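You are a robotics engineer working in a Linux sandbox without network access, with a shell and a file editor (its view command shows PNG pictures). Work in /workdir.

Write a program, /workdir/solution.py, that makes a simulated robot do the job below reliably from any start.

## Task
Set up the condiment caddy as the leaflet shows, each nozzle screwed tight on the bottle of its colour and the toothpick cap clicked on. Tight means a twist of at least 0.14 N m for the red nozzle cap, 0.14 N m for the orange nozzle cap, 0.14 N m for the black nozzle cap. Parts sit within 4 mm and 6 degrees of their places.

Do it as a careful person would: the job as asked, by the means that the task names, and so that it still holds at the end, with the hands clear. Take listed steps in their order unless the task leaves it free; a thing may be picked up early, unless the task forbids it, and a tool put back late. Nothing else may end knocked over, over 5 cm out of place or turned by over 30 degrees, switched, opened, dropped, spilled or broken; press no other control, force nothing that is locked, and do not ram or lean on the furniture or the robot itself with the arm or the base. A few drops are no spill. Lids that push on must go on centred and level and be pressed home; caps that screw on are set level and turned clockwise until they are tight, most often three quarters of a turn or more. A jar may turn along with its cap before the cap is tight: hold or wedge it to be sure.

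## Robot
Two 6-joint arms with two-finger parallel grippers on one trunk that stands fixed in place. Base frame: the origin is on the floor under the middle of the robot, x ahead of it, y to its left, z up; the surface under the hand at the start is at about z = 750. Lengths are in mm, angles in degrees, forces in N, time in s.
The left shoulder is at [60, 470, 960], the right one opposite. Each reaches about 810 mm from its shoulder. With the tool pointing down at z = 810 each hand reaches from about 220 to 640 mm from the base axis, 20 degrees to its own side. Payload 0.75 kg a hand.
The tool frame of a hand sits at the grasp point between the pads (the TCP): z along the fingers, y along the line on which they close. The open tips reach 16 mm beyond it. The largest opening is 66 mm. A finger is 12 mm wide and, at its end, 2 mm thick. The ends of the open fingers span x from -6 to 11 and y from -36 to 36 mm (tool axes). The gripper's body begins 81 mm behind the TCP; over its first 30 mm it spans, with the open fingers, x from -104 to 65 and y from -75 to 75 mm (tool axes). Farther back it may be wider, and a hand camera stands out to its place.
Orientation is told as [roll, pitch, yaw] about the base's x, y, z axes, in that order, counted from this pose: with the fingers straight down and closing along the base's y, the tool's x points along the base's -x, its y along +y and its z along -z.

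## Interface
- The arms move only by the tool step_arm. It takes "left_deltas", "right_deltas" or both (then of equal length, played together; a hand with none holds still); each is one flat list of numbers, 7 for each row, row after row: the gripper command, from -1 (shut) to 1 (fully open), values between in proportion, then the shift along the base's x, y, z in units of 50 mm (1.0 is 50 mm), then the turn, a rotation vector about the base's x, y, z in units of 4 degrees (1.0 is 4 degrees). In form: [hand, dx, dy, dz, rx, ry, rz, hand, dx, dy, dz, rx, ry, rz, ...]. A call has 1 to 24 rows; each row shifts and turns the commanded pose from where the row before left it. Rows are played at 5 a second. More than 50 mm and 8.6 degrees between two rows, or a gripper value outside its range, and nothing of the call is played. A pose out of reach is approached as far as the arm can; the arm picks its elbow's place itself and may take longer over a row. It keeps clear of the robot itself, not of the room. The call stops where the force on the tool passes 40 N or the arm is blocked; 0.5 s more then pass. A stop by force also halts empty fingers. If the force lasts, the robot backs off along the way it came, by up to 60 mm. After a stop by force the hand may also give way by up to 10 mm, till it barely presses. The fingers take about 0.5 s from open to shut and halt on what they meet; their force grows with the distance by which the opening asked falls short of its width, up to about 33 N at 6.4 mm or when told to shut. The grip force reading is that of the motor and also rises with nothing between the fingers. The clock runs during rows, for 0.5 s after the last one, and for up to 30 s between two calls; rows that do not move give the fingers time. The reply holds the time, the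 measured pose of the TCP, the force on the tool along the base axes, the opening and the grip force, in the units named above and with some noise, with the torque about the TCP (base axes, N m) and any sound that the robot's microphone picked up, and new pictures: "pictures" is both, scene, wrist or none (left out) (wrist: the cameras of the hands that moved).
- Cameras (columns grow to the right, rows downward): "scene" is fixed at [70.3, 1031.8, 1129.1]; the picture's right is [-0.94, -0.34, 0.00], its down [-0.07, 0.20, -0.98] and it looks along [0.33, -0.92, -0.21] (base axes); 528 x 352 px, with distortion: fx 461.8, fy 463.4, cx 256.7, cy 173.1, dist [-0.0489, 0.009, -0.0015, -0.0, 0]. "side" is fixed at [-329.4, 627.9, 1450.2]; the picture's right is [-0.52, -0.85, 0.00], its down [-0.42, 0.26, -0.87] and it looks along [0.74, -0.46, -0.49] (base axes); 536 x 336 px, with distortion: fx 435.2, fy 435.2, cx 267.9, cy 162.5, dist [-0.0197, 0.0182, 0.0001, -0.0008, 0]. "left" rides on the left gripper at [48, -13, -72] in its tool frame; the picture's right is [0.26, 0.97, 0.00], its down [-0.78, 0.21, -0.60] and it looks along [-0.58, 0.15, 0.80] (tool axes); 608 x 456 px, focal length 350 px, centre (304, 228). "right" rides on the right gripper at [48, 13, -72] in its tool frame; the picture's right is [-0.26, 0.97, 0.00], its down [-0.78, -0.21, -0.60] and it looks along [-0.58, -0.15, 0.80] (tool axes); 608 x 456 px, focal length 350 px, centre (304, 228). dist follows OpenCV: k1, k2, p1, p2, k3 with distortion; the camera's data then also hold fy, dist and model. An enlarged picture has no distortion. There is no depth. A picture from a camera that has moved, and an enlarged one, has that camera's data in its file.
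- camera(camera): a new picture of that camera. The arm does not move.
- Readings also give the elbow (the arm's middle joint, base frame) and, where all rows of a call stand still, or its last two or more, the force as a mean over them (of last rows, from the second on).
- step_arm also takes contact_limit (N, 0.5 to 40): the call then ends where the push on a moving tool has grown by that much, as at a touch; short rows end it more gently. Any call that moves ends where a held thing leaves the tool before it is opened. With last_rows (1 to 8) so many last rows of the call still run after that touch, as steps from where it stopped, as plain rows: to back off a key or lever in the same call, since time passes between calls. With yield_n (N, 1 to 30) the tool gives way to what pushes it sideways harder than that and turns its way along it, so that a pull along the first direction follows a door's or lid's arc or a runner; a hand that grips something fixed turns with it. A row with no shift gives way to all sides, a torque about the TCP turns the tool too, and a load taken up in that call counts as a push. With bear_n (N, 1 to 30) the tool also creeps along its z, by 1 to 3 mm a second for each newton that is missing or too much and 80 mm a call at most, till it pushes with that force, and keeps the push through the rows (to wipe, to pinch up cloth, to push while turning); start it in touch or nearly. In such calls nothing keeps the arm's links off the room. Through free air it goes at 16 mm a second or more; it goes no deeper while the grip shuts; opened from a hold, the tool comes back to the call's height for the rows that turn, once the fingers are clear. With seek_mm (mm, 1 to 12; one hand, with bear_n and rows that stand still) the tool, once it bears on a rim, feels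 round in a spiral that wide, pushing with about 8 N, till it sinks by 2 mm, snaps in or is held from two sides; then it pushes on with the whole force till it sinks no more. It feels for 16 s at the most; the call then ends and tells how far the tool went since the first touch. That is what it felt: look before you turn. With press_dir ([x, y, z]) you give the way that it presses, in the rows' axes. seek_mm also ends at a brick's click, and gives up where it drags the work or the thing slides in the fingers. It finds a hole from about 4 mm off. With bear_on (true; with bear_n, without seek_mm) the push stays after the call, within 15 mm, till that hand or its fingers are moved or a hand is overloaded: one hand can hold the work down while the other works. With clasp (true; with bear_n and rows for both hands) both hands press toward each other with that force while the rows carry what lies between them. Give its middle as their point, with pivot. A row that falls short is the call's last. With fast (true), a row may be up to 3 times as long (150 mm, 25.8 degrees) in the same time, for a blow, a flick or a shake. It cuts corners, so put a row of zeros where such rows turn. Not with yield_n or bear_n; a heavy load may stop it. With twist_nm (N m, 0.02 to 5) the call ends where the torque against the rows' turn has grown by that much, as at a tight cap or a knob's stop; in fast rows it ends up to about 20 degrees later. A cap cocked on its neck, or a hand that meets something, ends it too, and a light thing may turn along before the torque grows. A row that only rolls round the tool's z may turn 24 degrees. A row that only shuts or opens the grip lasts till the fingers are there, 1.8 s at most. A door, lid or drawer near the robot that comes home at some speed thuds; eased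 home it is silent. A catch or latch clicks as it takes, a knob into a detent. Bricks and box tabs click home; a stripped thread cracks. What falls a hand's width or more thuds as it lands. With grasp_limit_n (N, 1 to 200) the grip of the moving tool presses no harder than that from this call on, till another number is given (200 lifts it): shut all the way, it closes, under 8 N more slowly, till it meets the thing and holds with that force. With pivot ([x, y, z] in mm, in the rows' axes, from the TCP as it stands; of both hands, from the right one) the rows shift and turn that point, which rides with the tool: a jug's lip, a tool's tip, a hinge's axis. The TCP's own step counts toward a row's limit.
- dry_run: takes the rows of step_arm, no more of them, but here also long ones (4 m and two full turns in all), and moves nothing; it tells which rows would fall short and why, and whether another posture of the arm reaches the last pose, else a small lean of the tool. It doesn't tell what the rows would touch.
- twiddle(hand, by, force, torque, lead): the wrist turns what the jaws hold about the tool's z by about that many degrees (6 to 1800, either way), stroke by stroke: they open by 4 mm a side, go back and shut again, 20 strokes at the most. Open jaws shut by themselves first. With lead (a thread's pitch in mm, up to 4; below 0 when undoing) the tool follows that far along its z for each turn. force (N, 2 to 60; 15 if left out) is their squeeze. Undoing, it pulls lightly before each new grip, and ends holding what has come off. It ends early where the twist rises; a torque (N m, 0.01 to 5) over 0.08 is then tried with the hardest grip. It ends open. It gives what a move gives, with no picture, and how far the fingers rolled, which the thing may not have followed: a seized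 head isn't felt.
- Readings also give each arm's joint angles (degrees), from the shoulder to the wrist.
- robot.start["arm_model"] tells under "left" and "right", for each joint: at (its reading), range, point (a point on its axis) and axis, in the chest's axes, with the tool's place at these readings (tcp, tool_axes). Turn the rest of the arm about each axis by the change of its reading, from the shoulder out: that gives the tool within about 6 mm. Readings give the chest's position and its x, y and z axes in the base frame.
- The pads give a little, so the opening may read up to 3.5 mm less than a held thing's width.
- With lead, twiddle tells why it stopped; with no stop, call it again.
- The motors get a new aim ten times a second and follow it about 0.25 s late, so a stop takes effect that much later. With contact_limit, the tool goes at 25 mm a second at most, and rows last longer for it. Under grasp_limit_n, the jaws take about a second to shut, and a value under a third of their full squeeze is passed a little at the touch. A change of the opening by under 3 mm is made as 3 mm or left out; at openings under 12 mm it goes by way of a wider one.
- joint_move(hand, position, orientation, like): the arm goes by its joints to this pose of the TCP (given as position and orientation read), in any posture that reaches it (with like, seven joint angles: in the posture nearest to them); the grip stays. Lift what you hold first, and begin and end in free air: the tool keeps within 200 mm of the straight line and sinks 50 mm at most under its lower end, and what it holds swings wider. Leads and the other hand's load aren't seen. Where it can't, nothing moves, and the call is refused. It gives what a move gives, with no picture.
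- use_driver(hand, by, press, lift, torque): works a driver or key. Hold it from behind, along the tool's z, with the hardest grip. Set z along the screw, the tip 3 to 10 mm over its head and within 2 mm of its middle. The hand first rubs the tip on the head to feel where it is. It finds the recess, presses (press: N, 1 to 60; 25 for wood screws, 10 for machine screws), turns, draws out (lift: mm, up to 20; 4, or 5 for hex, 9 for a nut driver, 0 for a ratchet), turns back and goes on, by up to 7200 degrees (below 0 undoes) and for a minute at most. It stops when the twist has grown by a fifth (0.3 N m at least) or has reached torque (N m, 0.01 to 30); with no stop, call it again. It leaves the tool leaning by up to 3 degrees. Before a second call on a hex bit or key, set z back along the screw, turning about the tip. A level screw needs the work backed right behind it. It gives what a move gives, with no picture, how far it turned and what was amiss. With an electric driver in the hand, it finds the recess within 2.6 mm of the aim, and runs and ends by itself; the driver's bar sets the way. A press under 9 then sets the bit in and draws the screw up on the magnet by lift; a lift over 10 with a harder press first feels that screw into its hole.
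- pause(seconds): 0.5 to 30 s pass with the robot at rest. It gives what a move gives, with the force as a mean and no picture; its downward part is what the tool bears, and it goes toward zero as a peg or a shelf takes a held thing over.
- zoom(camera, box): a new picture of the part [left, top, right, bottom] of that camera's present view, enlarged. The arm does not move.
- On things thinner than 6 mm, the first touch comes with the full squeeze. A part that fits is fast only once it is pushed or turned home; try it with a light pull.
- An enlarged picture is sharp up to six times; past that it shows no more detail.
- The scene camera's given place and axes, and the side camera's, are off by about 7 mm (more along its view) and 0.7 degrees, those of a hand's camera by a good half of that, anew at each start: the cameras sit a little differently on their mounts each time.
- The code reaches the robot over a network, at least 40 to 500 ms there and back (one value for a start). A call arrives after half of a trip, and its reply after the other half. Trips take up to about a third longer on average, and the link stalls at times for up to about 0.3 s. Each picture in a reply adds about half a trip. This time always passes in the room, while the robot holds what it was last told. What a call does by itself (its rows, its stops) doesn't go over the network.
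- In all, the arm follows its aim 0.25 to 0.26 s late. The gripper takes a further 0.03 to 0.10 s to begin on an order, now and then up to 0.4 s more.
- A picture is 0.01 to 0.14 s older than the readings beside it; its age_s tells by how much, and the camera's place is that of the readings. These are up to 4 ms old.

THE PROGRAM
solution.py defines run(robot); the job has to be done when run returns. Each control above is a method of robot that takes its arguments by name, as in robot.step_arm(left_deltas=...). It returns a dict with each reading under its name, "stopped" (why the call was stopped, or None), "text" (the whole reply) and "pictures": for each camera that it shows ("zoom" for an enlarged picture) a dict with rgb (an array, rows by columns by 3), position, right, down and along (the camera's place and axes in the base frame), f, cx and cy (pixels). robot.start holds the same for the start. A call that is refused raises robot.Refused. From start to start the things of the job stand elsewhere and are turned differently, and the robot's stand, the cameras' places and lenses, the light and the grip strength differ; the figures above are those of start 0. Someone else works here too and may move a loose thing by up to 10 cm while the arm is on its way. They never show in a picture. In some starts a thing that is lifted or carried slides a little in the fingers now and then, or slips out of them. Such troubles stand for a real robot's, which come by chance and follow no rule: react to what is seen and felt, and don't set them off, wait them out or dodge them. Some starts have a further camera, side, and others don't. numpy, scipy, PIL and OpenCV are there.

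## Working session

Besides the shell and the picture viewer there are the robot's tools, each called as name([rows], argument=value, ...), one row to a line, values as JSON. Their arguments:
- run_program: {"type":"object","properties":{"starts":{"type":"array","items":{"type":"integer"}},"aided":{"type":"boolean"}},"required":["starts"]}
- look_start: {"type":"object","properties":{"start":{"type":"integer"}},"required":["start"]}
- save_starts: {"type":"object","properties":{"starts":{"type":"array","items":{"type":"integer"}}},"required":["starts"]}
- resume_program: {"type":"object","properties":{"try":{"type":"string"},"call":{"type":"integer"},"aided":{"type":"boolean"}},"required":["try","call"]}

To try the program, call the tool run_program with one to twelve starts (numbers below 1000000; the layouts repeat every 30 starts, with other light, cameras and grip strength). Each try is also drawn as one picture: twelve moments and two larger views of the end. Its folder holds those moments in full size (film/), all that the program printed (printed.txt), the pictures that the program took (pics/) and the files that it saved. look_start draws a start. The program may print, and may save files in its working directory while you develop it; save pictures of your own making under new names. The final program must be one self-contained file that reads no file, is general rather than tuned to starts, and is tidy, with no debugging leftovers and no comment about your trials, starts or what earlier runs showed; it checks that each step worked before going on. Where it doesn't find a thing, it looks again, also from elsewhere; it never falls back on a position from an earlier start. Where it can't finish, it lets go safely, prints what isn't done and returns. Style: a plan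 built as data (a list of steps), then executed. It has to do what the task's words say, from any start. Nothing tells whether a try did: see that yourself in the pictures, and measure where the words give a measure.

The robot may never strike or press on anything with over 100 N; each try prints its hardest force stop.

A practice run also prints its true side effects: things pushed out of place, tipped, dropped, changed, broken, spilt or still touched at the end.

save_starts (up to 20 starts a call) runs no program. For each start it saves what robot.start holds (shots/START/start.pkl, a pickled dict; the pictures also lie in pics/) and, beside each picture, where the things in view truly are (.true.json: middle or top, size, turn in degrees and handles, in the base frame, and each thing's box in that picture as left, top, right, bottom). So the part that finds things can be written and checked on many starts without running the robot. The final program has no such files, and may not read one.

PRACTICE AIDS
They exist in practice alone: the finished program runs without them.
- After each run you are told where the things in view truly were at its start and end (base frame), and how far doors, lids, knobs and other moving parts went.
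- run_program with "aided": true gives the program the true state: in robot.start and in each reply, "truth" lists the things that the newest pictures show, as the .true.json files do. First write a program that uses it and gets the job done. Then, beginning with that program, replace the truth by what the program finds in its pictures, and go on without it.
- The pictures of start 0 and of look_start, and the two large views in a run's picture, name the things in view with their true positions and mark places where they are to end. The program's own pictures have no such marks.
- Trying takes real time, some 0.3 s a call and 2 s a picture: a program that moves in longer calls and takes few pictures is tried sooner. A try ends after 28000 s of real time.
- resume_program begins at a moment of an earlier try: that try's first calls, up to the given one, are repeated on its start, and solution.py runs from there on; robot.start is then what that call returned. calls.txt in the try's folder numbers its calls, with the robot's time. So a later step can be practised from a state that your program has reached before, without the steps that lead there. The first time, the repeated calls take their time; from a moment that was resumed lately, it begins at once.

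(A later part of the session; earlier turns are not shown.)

```bash
cd /workdir; mkdir -p dev; cat > dev/lay.py <<'E'
import json,pickle,numpy as np,cv2
for s in range(30):
    d=pickle.load(open(f'shots/{s}/start.pkl','rb'))
    t=json.load(open(f'shots/{s}/pics/000_scene.true.json'))['things']
    print('==',s,d['left_position'],d['right_position'],list(d['pictures']), d['chest position'], np.round(d['chest axes'][0],3), d['pictures']['scene']['position'],d['pictures']['scene']['rgb'].shape,d['pictures']['left']['rgb'].shape,d['pictures']['left']['f'])
    for o in t:
        print('   %-20s'%o['name'],o['centre'],o['size'],o['yaw'],o['tilt'],o['foot_top_z'], {k:v for k,v in o.items() if k not in('name','centre','size','yaw','tilt','foot_top_z','box')} or '')
E
python3 dev/lay.py > dev/lay.txt; grep == dev/lay.txt; head -120 dev/lay.txt
```

```text
== 0 [391.6, 616.7, 1029.6] [376.8, -397.7, 1076.8] ['scene', 'right', 'left', 'side'] [0.2, -0.0, 960.0] [ 1. -0.  0.] [  70.3 1031.8 1129.1] (352, 528, 3) (456, 608, 3) 350.2
== 1 [339.7, 92.2, 968.3] [320.2, -148.7, 1028.8] ['scene', 'right', 'left', 'side'] [-0.0, -0.1, 960.1] [ 1. -0.  0.] [ 574.2  834.5 1273.4] (352, 528, 3) (456, 608, 3) 350.2
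== 2 [341.8, 85.1, 968.5] [297.7, -190.2, 1088.5] ['scene', 'right', 'left', 'side'] [0.1, -0.0, 960.0] [ 1. -0.  0.] [-375.5  455.  1274.6] (352, 528, 3) (456, 608, 3) 350.2
== 3 [339.7, 94.9, 969.7] [352.5, -222.9, 1034.3] ['scene', 'right', 'left', 'side'] [0.1, -0.0, 959.8] [ 1. -0.  0.] [ 177.9  805.9 1134.1] (352, 528, 3) (456, 608, 3) 350.2
== 4 [273.9, 93.3, 1081.1] [313.6, -162.2, 1057.0] ['scene', 'right', 'left', 'side'] [0.1, -0.0, 960.0] [ 1. -0.  0.] [ 554.5  901.9 1219.9] (352, 528, 3) (456, 608, 3) 350.2
== 5 [338.3, 100.0, 1034.6] [325.4, -136.5, 1043.3] ['scene', 'right', 'left', 'side'] [-0.0, -0.0, 960.1] [ 1. -0.  0.] [ 727.8  858.7 1212.9] (352, 528, 3) (456, 608, 3) 350.2
== 6 [349.7, 41.8, 1010.8] [375.8, -262.8, 1066.1] ['scene', 'right', 'left', 'side'] [0.0, 0.1, 960.1] [1. 0. 0.] [ 321.4  760.1 1264.2] (352, 528, 3) (456, 608, 3) 350.2
== 7 [340.3, 90.5, 1030.4] [332.1, -253.6, 1044.9] ['scene', 'right', 'left', 'side'] [-0.1, -0.1, 960.1] [ 1. -0.  0.] [ 211.3  817.8 1249.2] (352, 528, 3) (456, 608, 3) 350.2
== 8 [343.1, 80.9, 968.2] [342.8, -239.1, 1077.2] ['scene', 'right', 'left', 'side'] [0.1, -0.0, 960.0] [ 1. -0.  0.] [ 895.   641.4 1229. ] (352, 528, 3) (456, 608, 3) 350.2
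== 9 [329.7, 126.2, 1025.3] [422.5, -228.1, 996.0] ['scene', 'right', 'left', 'side'] [-0.1, -0.0, 960.1] [ 1. -0.  0.] [  45.1  841.6 1313.4] (352, 528, 3) (456, 608, 3) 350.2
== 10 [344.2, 72.4, 967.9] [365.0, -304.9, 1068.7] ['scene', 'right', 'left', 'side'] [-0.1, 0.1, 959.9] [ 1. -0.  0.] [1199.   771.5 1434.5] (352, 528, 3) (456, 608, 3) 350.2
== 11 [264.8, 116.3, 1079.2] [318.5, -152.7, 1062.9] ['scene', 'right', 'left', 'side'] [0.0, 0.1, 960.1] [ 1. -0.  0.] [ 489.4  879.  1220.9] (352, 528, 3) (456, 608, 3) 350.2
== 12 [274.8, 90.5, 1060.6] [416.6, -298.1, 1045.7] ['scene', 'right', 'left', 'side'] [-0.1, 0.1, 960.1] [ 1. -0.  0.] [ 246.9  813.1 1300. ] (352, 528, 3) (456, 608, 3) 350.2
== 13 [272.0, 99.4, 1056.9] [344.6, -235.7, 1059.7] ['scene', 'right', 'left', 'side'] [-0.2, -0.0, 960.0] [ 1. -0.  0.] [ 531.2  853.6 1145.8] (352, 528, 3) (456, 608, 3) 350.2
== 14 [391.1, 144.3, 969.1] [313.0, -164.5, 1096.2] ['scene', 'right', 'left', 'side'] [0.0, 0.1, 959.9] [ 1. -0.  0.] [-583.4  639.1 1307.7] (352, 528, 3) (456, 608, 3) 350.2
== 15 [334.8, 113.3, 1003.7] [352.0, -223.3, 1050.3] ['scene', 'right', 'left', 'side'] [-0.1, -0.0, 959.9] [ 1. -0.  0.] [ 132.2  841.3 1122.1] (352, 528, 3) (456, 608, 3) 350.2
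== 16 [332.9, 115.9, 1020.0] [326.6, -132.6, 1021.1] ['scene', 'right', 'left', 'side'] [0.0, -0.1, 960.0] [ 1. -0.  0.] [  70.8  866.4 1080.3] (352, 528, 3) (456, 608, 3) 350.2
== 17 [351.6, -9.1, 967.1] [381.0, -308.0, 1082.5] ['scene', 'right', 'left', 'side'] [0.2, -0.0, 959.9] [ 1. -0.  0.] [ 858.3 1072.5 1358.1] (352, 528, 3) (456, 608, 3) 350.2
== 18 [316.3, 157.3, 1043.4] [274.1, -89.7, 1051.8] ['scene', 'right', 'left', 'side'] [-0.3, -0.0, 960.1] [ 1. -0.  0.] [  21.8  864.9 1202.5] (352, 528, 3) (456, 608, 3) 350.2
== 19 [280.8, 66.2, 1050.8] [337.9, -246.2, 1063.1] ['scene', 'right', 'left', 'side'] [-0.1, 0.1, 959.9] [ 1. -0.  0.] [ 646.2  674.9 1286.4] (352, 528, 3) (456, 608, 3) 350.2
== 20 [332.9, 116.5, 998.7] [356.1, -218.0, 1062.7] ['scene', 'right', 'left', 'side'] [0.0, -0.1, 960.0] [ 1. -0.  0.] [-315.6  520.7 1251. ] (352, 528, 3) (456, 608, 3) 350.2
== 21 [377.5, 314.0, 994.3] [343.3, -77.4, 1006.1] ['scene', 'right', 'left', 'side'] [-0.1, 0.0, 960.0] [1. 0. 0.] [ 209.1  978.4 1099.3] (352, 528, 3) (456, 608, 3) 350.2
== 22 [327.3, 131.7, 1014.3] [330.1, -124.6, 1017.3] ['scene', 'right', 'left', 'side'] [-0.0, -0.1, 960.1] [ 1. -0.  0.] [ 907.8  662.6 1308.7] (352, 528, 3) (456, 608, 3) 350.2
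== 23 [349.6, 43.0, 1010.9] [335.7, -354.3, 1008.9] ['scene', 'right', 'left', 'side'] [-0.1, 0.0, 960.0] [1. 0. 0.] [ 820.6 1011.6 1417.8] (352, 528, 3) (456, 608, 3) 350.2
== 24 [319.1, 152.1, 1039.8] [332.2, -117.2, 1043.7] ['scene', 'right', 'left', 'side'] [0.1, 0.1, 959.8] [ 1. -0.  0.] [ 197.7  873.9 1321. ] (352, 528, 3) (456, 608, 3) 350.2
== 25 [374.0, 185.3, 1010.3] [335.8, -105.8, 1021.3] ['scene', 'right', 'left', 'side'] [-0.1, -0.0, 959.9] [ 1. -0.  0.] [-284.1  527.3 1249.3] (352, 528, 3) (456, 608, 3) 350.2
== 26 [276.2, 84.4, 1069.7] [356.3, -217.7, 1020.2] ['scene', 'right', 'left', 'side'] [0.1, 0.1, 959.9] [ 1. -0.  0.] [ 824.1  713.4 1308. ] (352, 528, 3) (456, 608, 3) 350.2
== 27 [323.8, 141.4, 1002.3] [314.6, -160.1, 1091.4] ['scene', 'right', 'left', 'side'] [0.1, 0.1, 959.9] [ 1. -0.  0.] [ 379.   907.4 1140. ] (352, 528, 3) (456, 608, 3) 350.2
== 28 [351.3, 24.7, 998.6] [374.3, -397.0, 1013.3] ['scene', 'right', 'left', 'side'] [0.3, -0.2, 960.0] [ 1. -0.  0.] [ 200.1  724.9 1284.2] (352, 528, 3) (456, 608, 3) 350.2
== 29 [286.7, -18.3, 967.1] [402.4, -430.9, 1010.1] ['scene', 'right', 'left', 'side'] [-0.1, -0.1, 959.8] [ 1. -0.  0.] [ 762.1  989.  1352.4] (352, 528, 3) (456, 608, 3) 350.2
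== 0 [391.6, 616.7, 1029.6] [376.8, -397.7, 1076.8] ['scene', 'right', 'left', 'side'] [0.2, -0.0, 960.0] [ 1. -0.  0.] [  70.3 1031.8 1129.1] (352, 528, 3) (456, 608, 3) 350.2
   condiment caddy      [494.0, -158.0, 767.0] [270.0, 160.0, 34.0] -91.0 0 [750.0, 784.0] 
   handle board         [678.0, 144.0, 813.0] [198.0, 12.0, 110.0] -74.0 0 [758.0, 868.0] 
   table number         [629.0, 131.0, 793.0] [56.0, 4.0, 70.0] -74.0 0 [758.0, 828.0] 
   chilli sauce bottle  [446.0, 116.0, 810.0] [46.0, 46.0, 120.0] 122.0 0 [750.0, 870.0] 
   tomato sauce bottle  [521.0, 311.0, 810.0] [46.0, 46.0, 120.0] 25.0 0 [750.0, 870.0] 
   soy sauce bottle     [368.0, 102.0, 810.0] [46.0, 46.0, 120.0] -12.0 0 [750.0, 870.0] 
   relish pot           [287.0, -357.0, 776.0] [54.0, 54.0, 52.0] -63.0 0 [750.0, 802.0] 
   pot lid              [327.0, -227.0, 763.0] [55.0, 55.0, 26.0] 86.0 0 [750.0, 776.0] 
   chopstick cup        [507.0, -337.0, 795.0] [44.0, 44.0, 90.0] 16.0 0 [750.0, 840.0] 
   chopstick bundle     [312.0, -74.0, 763.0] [31.0, 27.0, 200.0] -173.0 90 [750.0, 777.0] 
   toothpick jar        [440.0, -491.0, 781.0] [32.0, 32.0, 62.0] 49.0 0 [750.0, 812.0] 
   tissue box           [396.0, -423.0, 781.0] [76.0, 24.0, 62.0] 19.0 0 [750.0, 812.0] 
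   red nozzle cap       [346.0, 182.0, 762.0] [34.0, 34.0, 44.0] 97.0 116 [737.0, 787.0] 
   orange nozzle cap    [369.0, 243.0, 762.0] [34.0, 34.0, 44.0] 152.0 116 [737.0, 787.0] 
   black nozzle cap     [670.0, -49.0, 762.0] [34.0, 34.0, 44.0] -26.0 116 [737.0, 787.0] 
   toothpick jar cap    [507.0, -522.0, 757.0] [38.0, 38.0, 15.0] -179.0 0 [750.0, 765.0] 
== 1 [339.7, 92.2, 968.3] [320.2, -148.7, 1028.8] ['scene', 'right', 'left', 'side'] [-0.0, -0.1, 960.1] [ 1. -0.  0.] [ 574.2  834.5 1273.4] (352, 528, 3) (456, 608, 3) 350.2
   condiment caddy      [469.0, -65.0, 767.0] [270.0, 160.0, 34.0] -86.0 0 [750.0, 784.0] 
   handle board         [473.0, 223.0, 813.0] [198.0, 12.0, 110.0] -66.0 0 [758.0, 868.0] 
   table number         [428.0, 202.0, 793.0] [56.0, 4.0, 70.0] -66.0 0 [758.0, 828.0] 
   chilli sauce bottle  [674.0, 263.0, 810.0] [46.0, 46.0, 120.0] 64.0 0 [750.0, 870.0] 
   tomato sauce bottle  [270.0, 92.0, 810.0] [46.0, 46.0, 120.0] -28.0 0 [750.0, 870.0] 
   soy sauce bottle     [607.0, -42.0, 810.0] [46.0, 46.0, 120.0] 118.0 0 [750.0, 870.0] 
   relish pot           [317.0, -232.0, 776.0] [54.0, 54.0, 52.0] 100.0 0 [750.0, 802.0] 
   pot lid              [396.0, -394.0, 763.0] [55.0, 55.0, 26.0] -166.0 0 [750.0, 776.0] 
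   chopstick cup        [653.0, -405.0, 795.0] [44.0, 44.0, 90.0] 86.0 0 [750.0, 840.0] 
   chopstick bundle     [325.0, -58.0, 763.0] [31.0, 27.0, 200.0] 178.0 90 [750.0, 777.0] 
   toothpick jar        [572.0, -283.0, 781.0] [32.0, 32.0, 62.0] 99.0 0 [750.0, 812.0] 
   tissue box           [440.0, -297.0, 781.0] [76.0, 24.0, 62.0] -57.0 0 [750.0, 812.0] 
   red nozzle cap       [333.0, 353.0, 762.0] [34.0, 34.0, 44.0] 166.0 116 [737.0, 787.0] 
   orange nozzle cap    [310.0, 185.0, 762.0] [34.0, 34.0, 44.0] -90.0 116 [737.0, 787.0] 
   black nozzle cap     [597.0, 355.0, 762.0] [34.0, 34.0, 44.0] 164.0 116 [737.0, 787.0] 
   toothpick jar cap    [315.0, -395.0, 757.0] [38.0, 38.0, 15.0] -164.0 0 [750.0, 765.0] 
== 2 [341.8, 85.1, 968.5] [297.7, -190.2, 1088.5] ['scene', 'right', 'left', 'side'] [0.1, -0.0, 960.0] [ 1. -0.  0.] [-375.5  455.  1274.6] (352, 528, 3) (456, 608, 3) 350.2
   condiment caddy      [440.0, -143.0, 767.0] [270.0, 160.0, 34.0] -90.0 0 [750.0, 784.0] 
   handle board         [589.0, 175.0, 813.0] [198.0, 12.0, 110.0] -74.0 0 [758.0, 868.0] 
   table number         [541.0, 161.0, 793.0] [56.0, 4.0, 70.0] -74.0 0 [758.0, 828.0] 
   chilli sauce bottle  [568.0, -3.0, 810.0] [46.0, 46.0, 120.0] 42.0 0 [750.0, 870.0] 
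   tomato sauce bottle  [439.0, 296.0, 810.0] [46.0, 46.0, 120.0] -113.0 0 [750.0, 870.0] 
   soy sauce bottle     [412.0, 51.0, 810.0] [46.0, 46.0, 120.0] 121.0 0 [750.0, 870.0] 
   relish pot           [537.0, -355.0, 776.0] [54.0, 54.0, 52.0] -144.0 0 [750.0, 802.0] 
   pot lid              [436.0, -326.0, 763.0] [55.0, 55.0, 26.0] -174.0 0 [750.0, 776.0] 
   chopstick cup        [618.0, -483.0, 795.0] [44.0, 44.0, 90.0] 121.0 0 [750.0, 840.0] 
   chopstick bundle     [267.0, -81.0, 763.0] [31.0, 27.0, 200.0] -168.0 90 [750.0, 777.0] 
   toothpick jar        [350.0, -383.0, 781.0] [32.0, 32.0, 62.0] -177.0 0 [750.0, 812.0] 
   tissue box           [300.0, -456.0, 781.0] [76.0, 24.0, 62.0] -49.0 0 [750.0, 812.0] 
   red nozzle cap       [215.0, 316.0, 762.0] [34.0, 34.0, 44.0] 167.0 116 [737.0, 787.0] 
   orange nozzle cap    [341.0, 85.0, 762.0] [34.0, 34.0, 44.0] 18.0 116 [737.0, 787.0] 
   black nozzle cap     [291.0, 222.0, 762.0] [34.0, 34.0, 44.0] -113.0 116 [737.0, 787.0] 
   toothpick jar cap    [258.0, -239.0, 757.0] [38.0, 38.0, 15.0] 27.0 0 [750.0, 765.0] 
== 3 [339.7, 94.9, 969.7] [352.5, -222.9, 1034.3] ['scene', 'right', 'left', 'side'] [0.1, -0.0, 959.8] [ 1. -0.  0.] [ 177.9  805.9 1134.1] (352, 528, 3) (456, 608, 3) 350.2
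   condiment caddy      [525.0, -104.0, 767.0] [270.0, 160.0, 34.0] 98.0 0 [750.0, 784.0] 
   handle board         [677.0, 192.0, 813.0] [198.0, 12.0, 110.0] -122.0 0 [758.0, 868.0] 
   table number         [635.0, 219.0, 793.0] [56.0, 4.0, 70.0] -122.0 0 [758.0, 828.0] 
   chilli sauce bottle  [441.0, 143.0, 810.0] [46.0, 46.0, 120.0] 65.0 0 [750.0, 870.0] 
   tomato sauce bottle  [321.0, 210.0, 810.0] [46.0, 46.0, 120.0] -90.0 0 [750.0, 870.0] 
   soy sauce bottle     [509.0, 351.0, 810.0] [46.0, 46.0, 120.0] 92.0 0 [750.0, 870.0] 
   relish pot           [588.0, -314.0, 776.0] [54.0, 54.0, 52.0] 32.0 0 [750.0, 802.0] 
   pot lid              [364.0, -348.0, 763.0] [55.0, 55.0, 26.0] -167.0 0 [750.0, 776.0] 
   chopstick cup        [463.0, -298.0, 795.0] [44.0, 44.0, 90.0] 133.0 0 [750.0, 840.0] 
   chopstick bundle     [368.0, -153.0, 763.0] [31.0, 27.0, 200.0] 178.0 90 [750.0, 777.0] 
   toothpick jar        [296.0, -231.0, 781.0] [32.0, 32.0, 62.0] -31.0 0 [750.0, 812.0] 
   tissue box           [451.0, -456.0, 781.0] [76.0, 24.0, 62.0] -150.0 0 [750.0, 812.0] 
   red nozzle cap       [396.0, 209.0, 762.0] [34.0, 34.0, 44.0] -55.0 116 [737.0, 787.0] 
   orange nozzle cap    [387.0, -12.0, 762.0] [34.0, 34.0, 44.0] 9.0 116 [737.0, 787.0] 
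   black nozzle cap     [526.0, 140.0, 762.0] [34.0, 34.0, 44.0] 139.0 116 [737.0, 787.0] 
   toothpick jar cap    [482.0, -372.0, 757.0] [38.0, 38.0, 15.0] 152.0 0 [750.0, 765.0] 
== 4 [273.9, 93.3, 1081.1] [313.6, -162.2, 1057.0] ['scene', 'right', 'left', 'side'] [0.1, -0.0, 960.0] [ 1. -0.  0.] [ 554.5  901.9 1219.9] (352, 528, 3) (456, 608, 3) 350.2
   condiment caddy      [502.0, -30.0, 767.0] [270.0, 160.0, 34.0] -116.0 0 [750.0, 784.0] 
   handle board         [601.0, 258.0, 813.0] [198.0, 12.0, 110.0] -93.0 0 [758.0, 868.0] 
   table number         [551.0, 261.0, 793.0] [56.0, 4.0, 70.0] -93.0 0 [758.0, 828.0] 
   chilli sauce bottle  [337.0, 218.0, 810.0] [46.0, 46.0, 120.0] 170.0 0 [750.0, 870.0] 
   tomato sauce bottle  [457.0, 397.0, 810.0] [46.0, 46.0, 120.0] -16.0 0 [750.0, 870.0] 
   soy sauce bottle     [696.0, 225.0, 810.0] [46.0, 46.0, 120.0] -8.0 0 [750.0, 870.0] 
   relish pot           [605.0, -410.0, 776.0] [54.0, 54.0, 52.0] 75.0 0 [750.0, 802.0] 
   pot lid              [402.0, -243.0, 763.0] [55.0, 55.0, 26.0] -93.0 0 [750.0, 776.0] 
   chopstick cup        [530.0, -307.0, 795.0] [44.0, 44.0, 90.0] -25.0 0 [750.0, 840.0] 
   chopstick bundle     [306.0, -82.0, 763.0] [31.0, 27.0, 200.0] -176.0 90 [750.0, 777.0] 
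   toothpick jar        [511.0, -371.0, 781.0] [32.0, 32.0, 62.0] -88.0 0 [750.0, 812.0] 
   tissue box           [338.0, -385.0, 781.0] [76.0, 24.0, 62.0] 109.0 0 [750.0, 812.0] 
   red nozzle cap       [468.0, 274.0, 762.0] [34.0, 34.0, 44.0] 113.0 116 [737.0, 787.0] 
   orange nozzle cap    [370.0, 293.0, 762.0] [34.0, 34.0, 44.0] 178.0 116 [737.0, 787.0] 
   black nozzle cap     [357.0, 374.0, 762.0] [34.0, 34.0, 44.0] 134.0 116 [737.0, 787.0] 
   toothpick jar cap    [295.0, -293.0, 757.0] [38.0, 38.0, 15.0] 35.0 0 [750.0, 765.0] 
== 5 [338.3, 100.0, 1034.6] [325.4, -136.5, 1043.3] ['scene', 'right', 'left', 'side'] [-0.0, -0.0, 960.1] [ 1. -0.  0.] [ 727.8  858.7 1212.9] (352, 528, 3) (456, 608, 3) 350.2
   condiment caddy      [409.0, -42.0, 767.0] [270.0, 160.0, 34.0] -90.0 0 [750.0, 784.0] 
   handle board         [606.0, 247.0, 813.0] [198.0, 12.0, 110.0] -101.0 0 [758.0, 868.0] 
   table number         [557.0, 256.0, 793.0] [56.0, 4.0, 70.0] -101.0 0 [758.0, 828.0] 
   chilli sauce bottle  [284.0, 409.0, 810.0] [46.0, 46.0, 120.0] -161.0 0 [750.0, 870.0] 
   tomato sauce bottle  [282.0, 253.0, 810.0] [46.0, 46.0, 120.0] -144.0 0 [750.0, 870.0] 
   soy sauce bottle     [414.0, 351.0, 810.0] [46.0, 46.0, 120.0] -151.0 0 [750.0, 870.0] 
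   relish pot           [326.0, -236.0, 776.0] [54.0, 54.0, 52.0] -75.0 0 [750.0, 802.0] 
   pot lid              [461.0, -241.0, 763.0] [55.0, 55.0, 26.0] 25.0 0 [750.0, 776.0] 
   chopstick cup        [566.0, -188.0, 795.0] [44.0, 44.0, 90.0] -22.0 0 [750.0, 840.0] 
   chopstick bundle     [271.0, -16.0, 763.0] [31.0, 27.0, 200.0] 172.0 90 [750.0, 777.0] 
   toothpick jar        [430.0, -370.0, 781.0] [32.0, 32.0, 62.0] 12.0 0 [750.0, 812.0] 
   tissue box           [341.0, -383.0, 781.0] [76.0, 24.0, 62.0] -40.0 0 [750.0, 812.0] 
   red nozzle cap       [367.0, 176.0, 762.0] [34.0, 34.0, 44.0] -5.0 116 [737.0, 787.0] 
   orange nozzle cap    [244.0, 127.0, 762.0] [34.0, 34.0, 44.0] -136.0 116 [737.0, 787.0] 
   black nozzle cap     [467.0, 162.0, 762.0] [34.0, 34.0, 44.0] -167.0 116 [737.0, 787.0] 
   toothpick jar cap    [263.0, -336.0, 757.0] [38.0, 38.0, 15.0] 98.0 0 [750.0, 765.0] 
== 6 [349.7, 41.8, 1010.8] [375.8, -262.8, 1066.1] ['scene', 'right', 'left', 'side'] [0.0, 0.1, 960.1] [1. 0. 0.] [ 321.4  760.1 1264.2] (352, 528, 3) (456, 608, 3) 350.2
   condiment caddy      [460.0, -237.0, 767.0] [270.0, 160.0, 34.0] 1.0 0 [750.0, 784.0] 
   handle board         [639.0, 140.0, 813.0] [198.0, 12.0, 110.0] -78.0 0 [758.0, 868.0] 
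   table number         [590.0, 129.0, 793.0] [56.0, 4.0, 70.0] -78.0 0 [758.0, 828.0] 
   chilli sauce bottle  [249.0, 229.0, 810.0] [46.0, 46.0, 120.0] 25.0 0 [750.0, 870.0] 
   tomato sauce bottle  [530.0, -92.0, 810.0] [46.0, 46.0, 120.0] -39.0 0 [750.0, 870.0] 
   soy sauce bottle     [577.0, -6.0, 810.0] [46.0, 46.0, 120.0] 124.0 0 [750.0, 870.0] 
   relish pot           [507.0, -497.0, 776.0] [54.0, 54.0, 52.0] 44.0 0 [750.0, 802.0] 
   pot lid              [256.0, -180.0, 763.0] [55.0, 55.0, 26.0] 80.0 0 [750.0, 776.0] 
   chopstick cup        [270.0, -357.0, 795.0] [44.0, 44.0, 90.0] -65.0 0 [750.0, 840.0] 
   chopstick bundle     [297.0, -4.0, 763.0] [31.0, 27.0, 200.0] 163.0 90 [750.0, 777.0] 
   toothpick jar        [633.0, -406.0, 781.0] [32.0, 32.0, 62.0] 152.0 0 [750.0, 812.0] 
   tissue box           [249.0, -461.0, 781.0] [76.0, 24.0, 62.0] -137.0 0 [750.0, 812.0] 
   red nozzle cap       [501.0, 139.0, 762.0] [34.0, 34.0, 44.0] -18.0 116 [737.0, 787.0] 
   orange nozzle cap    [570.0, 268.0, 762.0] [34.0, 34.0, 44.0] 25.0 116 [737.0, 787.0] 
   black nozzle cap     [403.0, 281.0, 762.0] [34.0, 34.0, 44.0] -13.0 116 [737.0, 787.0] 
   toothpick jar cap    [425.0, -103.0, 757.0] [38.0, 38.0, 15.0] 131.0 0 [750.0, 765.0] 
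== 7 [340.3, 90.5, 1030.4] [332.1, -253.6, 1044.9] ['scene', 'right', 'left', 'side'] [-0.1, -0.1, 960.1] [ 1. -0.  0.] [ 211.3  817.8 1249.2] (352, 528, 3) (456, 608, 3) 350.2
```

```bash
cd /workdir; cat > dev/sheet.py <<'E'
import json,pickle,numpy as np,cv2,sys
def sheet(starts,cam,out,cols=3,w=600,h=400):
    ims=[]
    for s in starts:
        d=pickle.load(open(f'shots/{s}/start.pkl','rb'))
        if cam in d['pictures']:
            im=d['pictures'][cam]['rgb'][:,:,::-1]
            im=cv2.resize(im,(w,h),interpolation=cv2.INTER_CUBIC)
        else: im=np.zeros((h,w,3),np.uint8)
        im=im.copy();cv2.putText(im,str(s),(5,25),0,0.9,(0,255,255),2)
        ims.append(im)
    while len(ims)%cols: ims.append(np.zeros((h,w,3),np.uint8))
    cv2.imwrite(out,np.vstack([np.hstack(ims[i:i+cols]) for i in range(0,len(ims),cols)]))
sheet(range(0,12),'scene','dev/sc0.png')
sheet(range(12,24),'scene','dev/sc1.png')
sheet(range(0,12),'side','dev/sd0.png')
E
python3 dev/sheet.py
```

```text
(no output)
```

View /workdir/dev/sc0.png

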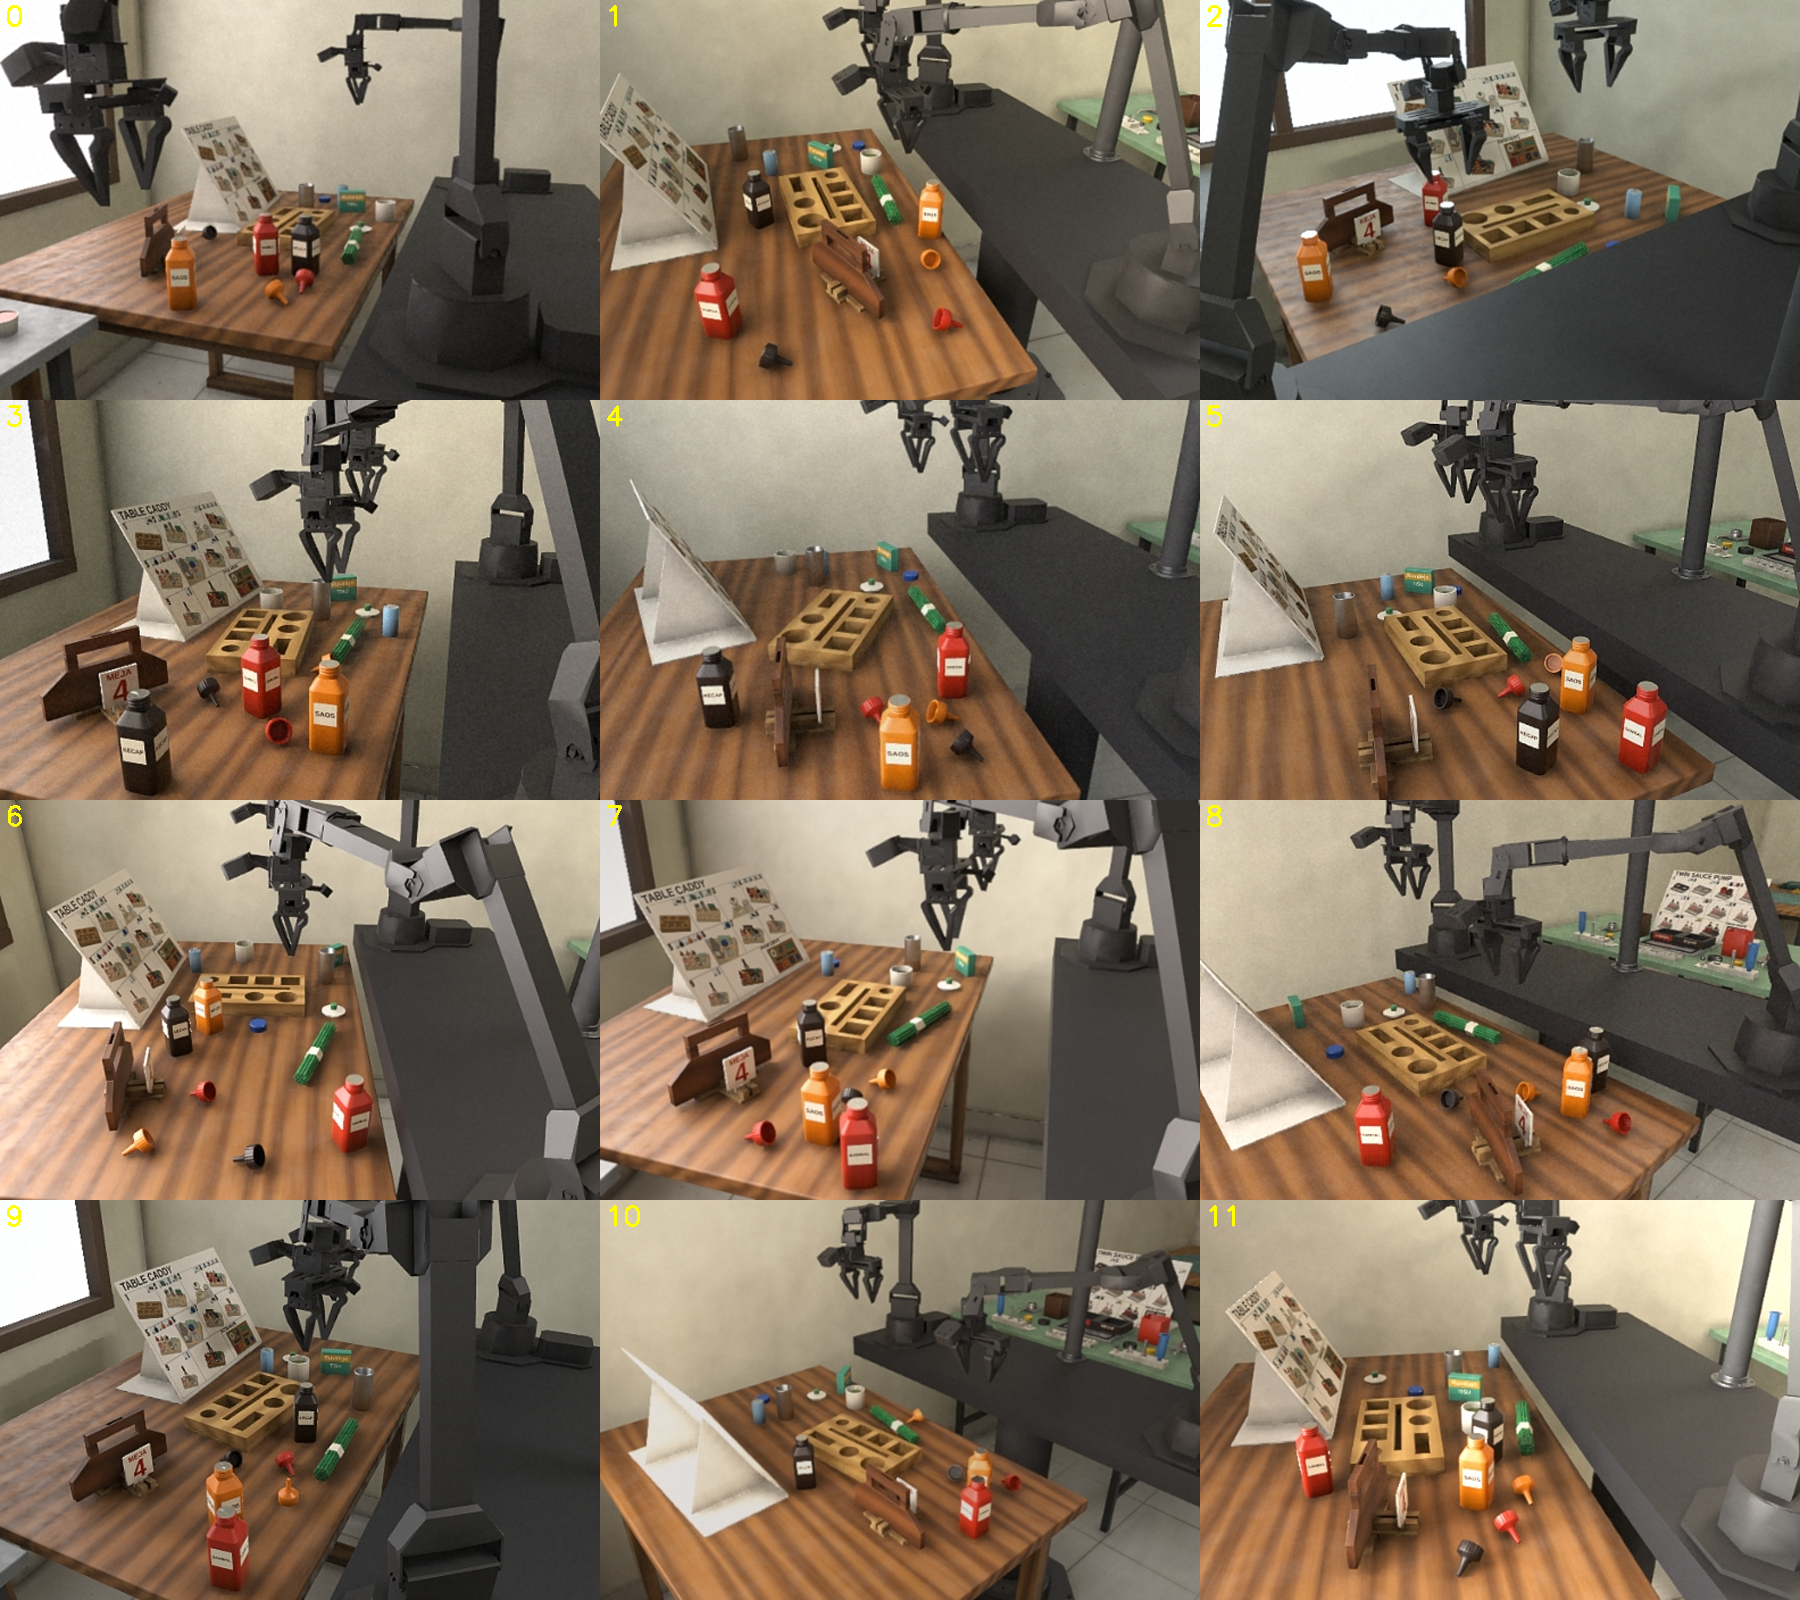

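View /workdir/runs/003_start1/pics/000_right.png

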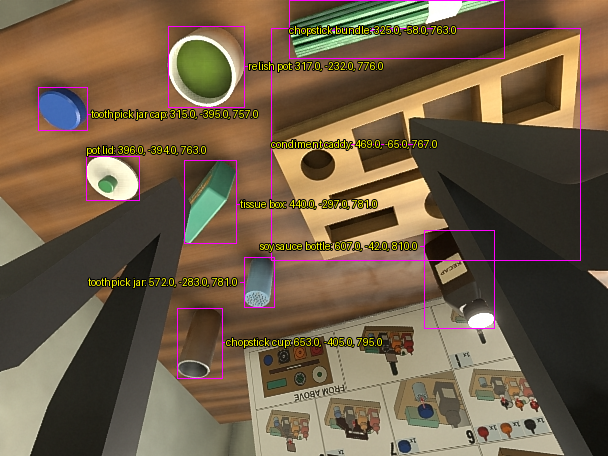

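```bash
cd /workdir; cat > dev/lay2.py <<'E'
import json,pickle,numpy as np,cv2,collections
R=collections.defaultdict(list)
for s in range(30):
    t=json.load(open(f'shots/{s}/pics/000_scene.true.json'))['things']
    for o in t: R[o['name']].append(o['centre']+[o['yaw'],o['tilt']]+o['size'])
for k,v in R.items():
    v=np.array(v); print('%-20s'%k,len(v),v.min(0),v.max(0))
print(np.array(R['condiment caddy'])[:,[0,1,3]])
print(np.array(R['handle board'])[:,[0,1,3]])
print(np.array(R['chopstick bundle'])[:,[0,1,3]])
for k in ['red nozzle cap','orange nozzle cap','black nozzle cap']: print(np.array(R[k])[:,4])
ims=[]
for s in range(30):
    im=np.full((400,550,3),255,np.uint8)
    t=json.load(open(f'shots/{s}/pics/000_scene.true.json'))['things']
    P=lambda x,y:(int(260-y/2.2),int(420-x/2.2))
    for o in t:
        x,y,_=o['centre'];a=np.radians(o['yaw']);sx,sy,sz=o['size']
        n=o['name']
        col={'chilli':(0,0,255),'red':(0,0,255),'tomato':(0,140,255),'orange':(0,140,255),'soy':(0,0,0),'black':(0,0,0),'toothpick':(255,100,0),'tissue':(100,200,0),'chopstick':(0,130,0)}.get(n.split()[0],(100,100,140))
        if o['tilt']>45:
            sx=sz; 
        if n in('relish pot','pot lid','chopstick cup','toothpick jar','toothpick jar cap'):
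            cv2.circle(im,P(x,y),int(sx/4.4),col,1);continue
        c,s_=np.cos(a),np.sin(a)
        if 'bundle' in n: sx,sy=31,200
        pts=[P(x+c*u*sx/2-s_*v*sy/2,y+s_*u*sx/2+c*v*sy/2) for u,v in[(1,1),(1,-1),(-1,-1),(-1,1)]]
        cv2.polylines(im,[np.array(pts)],True,col,1)
        cv2.line(im,P(x,y),P(x+c*25,y+s_*25),col,1)
    for sy in(470,-470):
        cv2.circle(im,P(60,sy),4,(0,0,0),-1); cv2.circle(im,P(60,sy),int(640/2.2),(200,200,200),1)
    cv2.putText(im,str(s),(5,25),0,0.9,(0,0,0),2);cv2.rectangle(im,(0,0),(549,399),(0,0,0),1)
    ims.append(im)
cv2.imwrite('dev/lay0.png',np.vstack([np.hstack(ims[i:i+3]) for i in range(0,15,3)]))
cv2.imwrite('dev/lay1.png',np.vstack([np.hstack(ims[i:i+3]) for i in range(15,30,3)]))
E
python3 dev/lay2.py
```

```text
condiment caddy      30 [ 399. -237.  767. -116.    0.  270.  160.   34.] [586.  32. 767.  98.   0. 270. 160.  34.]
handle board         30 [ 473.   96.  813. -122.    0.  198.   12.  110.] [708. 301. 813. -55.   0. 198.  12. 110.]
table number         30 [ 428.   96.  793. -122.    0.   56.    4.   70.] [662. 304. 793. -55.   0.  56.   4.  70.]
chilli sauce bottle  30 [ 249.  -49.  810. -164.    0.   46.   46.  120.] [674. 425. 810. 177.   0.  46.  46. 120.]
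tomato sauce bottle  30 [ 262.  -92.  810. -144.    0.   46.   46.  120.] [660. 397. 810. 178.   0.  46.  46. 120.]
soy sauce bottle     30 [ 250. -115.  810. -168.    0.   46.   46.  120.] [731. 355. 810. 177.   0.  46.  46. 120.]
relish pot           30 [ 287. -497.  776. -178.    0.   54.   54.   52.] [688. -35. 776. 170.   0.  54.  54.  52.]
pot lid              30 [ 256. -551.  763. -174.    0.   55.   55.   26.] [634. -82. 763. 171.   0.  55.  55.  26.]
chopstick cup        30 [ 259. -540.  795. -158.    0.   44.   44.   90.] [653. -45. 795. 133.   0.  44.  44.  90.]
chopstick bundle     30 [ 234. -203.  763. -180.   90.   31.   27.  200.] [433.  41. 763. 179.  90.  31.  27. 200.]
toothpick jar        30 [ 231. -493.  781. -177.    0.   32.   32.   62.] [742. -61. 781. 174.   0.  32.  32.  62.]
tissue box           30 [ 249. -493.  781. -162.    0.   76.   24.   62.] [ 561. -188.  781.  175.    0.   76.   24.   62.]
red nozzle cap       30 [ 215.   20.  762. -160.  115.   34.   34.   44.] [577. 401. 762. 167. 116.  34.  34.  44.]
orange nozzle cap    30 [ 230. -135.  762. -136.    0.   34.   34.   44.] [570. 409. 772. 180. 116.  34.  34.  44.]
black nozzle cap     30 [ 237.  -66.  762. -169.  116.   34.   34.   44.] [670. 374. 762. 164. 116.  34.  34.  44.]
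toothpick jar cap    30 [ 225. -522.  757. -179.    0.   38.   38.   15.] [756.  87. 757. 161.   0.  38.  38.  15.]
[[ 494. -158.  -91.]
 [ 469.  -65.  -86.]
 [ 440. -143.  -90.]
 [ 525. -104.   98.]
 [ 502.  -30. -116.]
 [ 409.  -42.  -90.]
 [ 460. -237.    1.]
 [ 586. -138.  -92.]
 [ 429.  -99.  -93.]
 [ 538.  -39.   83.]
 [ 545. -108.  -83.]
 [ 504.  -15.   89.]
 [ 497.  -47.    1.]
 [ 547.  -69.   67.]
 [ 561.  -50.   90.]
 [ 453.   32.    2.]
 [ 463.  -61.   90.]
 [ 487. -179. -111.]
 [ 409.  -12.  -93.]
 [ 431. -105.  -93.]
 [ 513.  -91.  -80.]
 [ 542.   -5.  -99.]
 [ 490.  -93.  -90.]
 [ 399. -113.  -87.]
 [ 502.  -17.  -86.]
 [ 444.  -93.  -89.]
 [ 476.  -74.  -89.]
 [ 429.  -59.   94.]
 [ 408. -134.  -77.]
 [ 428. -158.  -83.]]
[[ 678.  144.  -74.]
 [ 473.  223.  -66.]
 [ 589.  175.  -74.]
 [ 677.  192. -122.]
 [ 601.  258.  -93.]
 [ 606.  247. -101.]
 [ 639.  140.  -78.]
 [ 708.  163. -112.]
 [ 515.  234. -112.]
 [ 635.  273. -102.]
 [ 667.  143.  -90.]
 [ 551.  251. -102.]
 [ 640.  284.  -88.]
 [ 679.  198.  -69.]
 [ 684.  215.  -91.]
 [ 615.  284.  -61.]
 [ 688.  301.  -93.]
 [ 608.  199.  -80.]
 [ 532.  204.  -95.]
 [ 623.  149.  -56.]
 [ 678.  187.  -56.]
 [ 622.  289.  -89.]
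 [ 599.  218. -122.]
 [ 561.  131.  -55.]
 [ 697.  153.  -68.]
 [ 587.  207.  -90.]
 [ 606.  232. -103.]
 [ 548.  289.  -63.]
 [ 489.  199.  -95.]
 [ 634.   96.  -89.]]
[[ 312.  -74. -173.]
 [ 325.  -58.  178.]
 [ 267.  -81. -168.]
 [ 368. -153.  178.]
 [ 306.  -82. -176.]
 [ 271.  -16.  172.]
 [ 297.   -4.  163.]
 [ 433. -141.  159.]
 [ 275. -126. -173.]
 [ 315.   26. -178.]
 [ 396. -147.  172.]
 [ 251.   -9.  168.]
 [ 309.  -30. -172.]
 [ 350. -147. -168.]
 [ 302.   19. -172.]
 [ 272.  -26.  179.]
 [ 310.    0.  177.]
 [ 299. -149. -174.]
 [ 270.  -19. -180.]
 [ 304.  -75. -176.]
 [ 358. -172.  173.]
 [ 309.  -51.  168.]
 [ 352.   41.  168.]
 [ 255. -203.  168.]
 [ 338.  -23. -158.]
 [ 304.  -35. -175.]
 [ 318.  -10. -157.]
 [ 266.  -91. -173.]
 [ 234.  -93.  177.]
 [ 288. -199.  173.]]
[116. 116. 116. 116. 116. 116. 116. 116. 116. 116. 116. 116. 115. 116.
 116. 116. 116. 116. 116. 116. 116. 116. 116. 116. 116. 116. 116. 116.
 116. 116.]
[116. 116. 116. 116. 116. 116. 116. 116. 116.   0. 116. 116. 116. 116.
 116. 116. 116. 116. 116. 116. 116. 116. 116. 116. 116. 116. 116. 116.
 116. 116.]
[116. 116. 116. 116. 116. 116. 116. 116. 116. 116. 116. 116. 116. 116.
 116. 116. 116. 116. 116. 116. 116. 116. 116. 116. 116. 116. 116. 116.
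 116. 116.]
```

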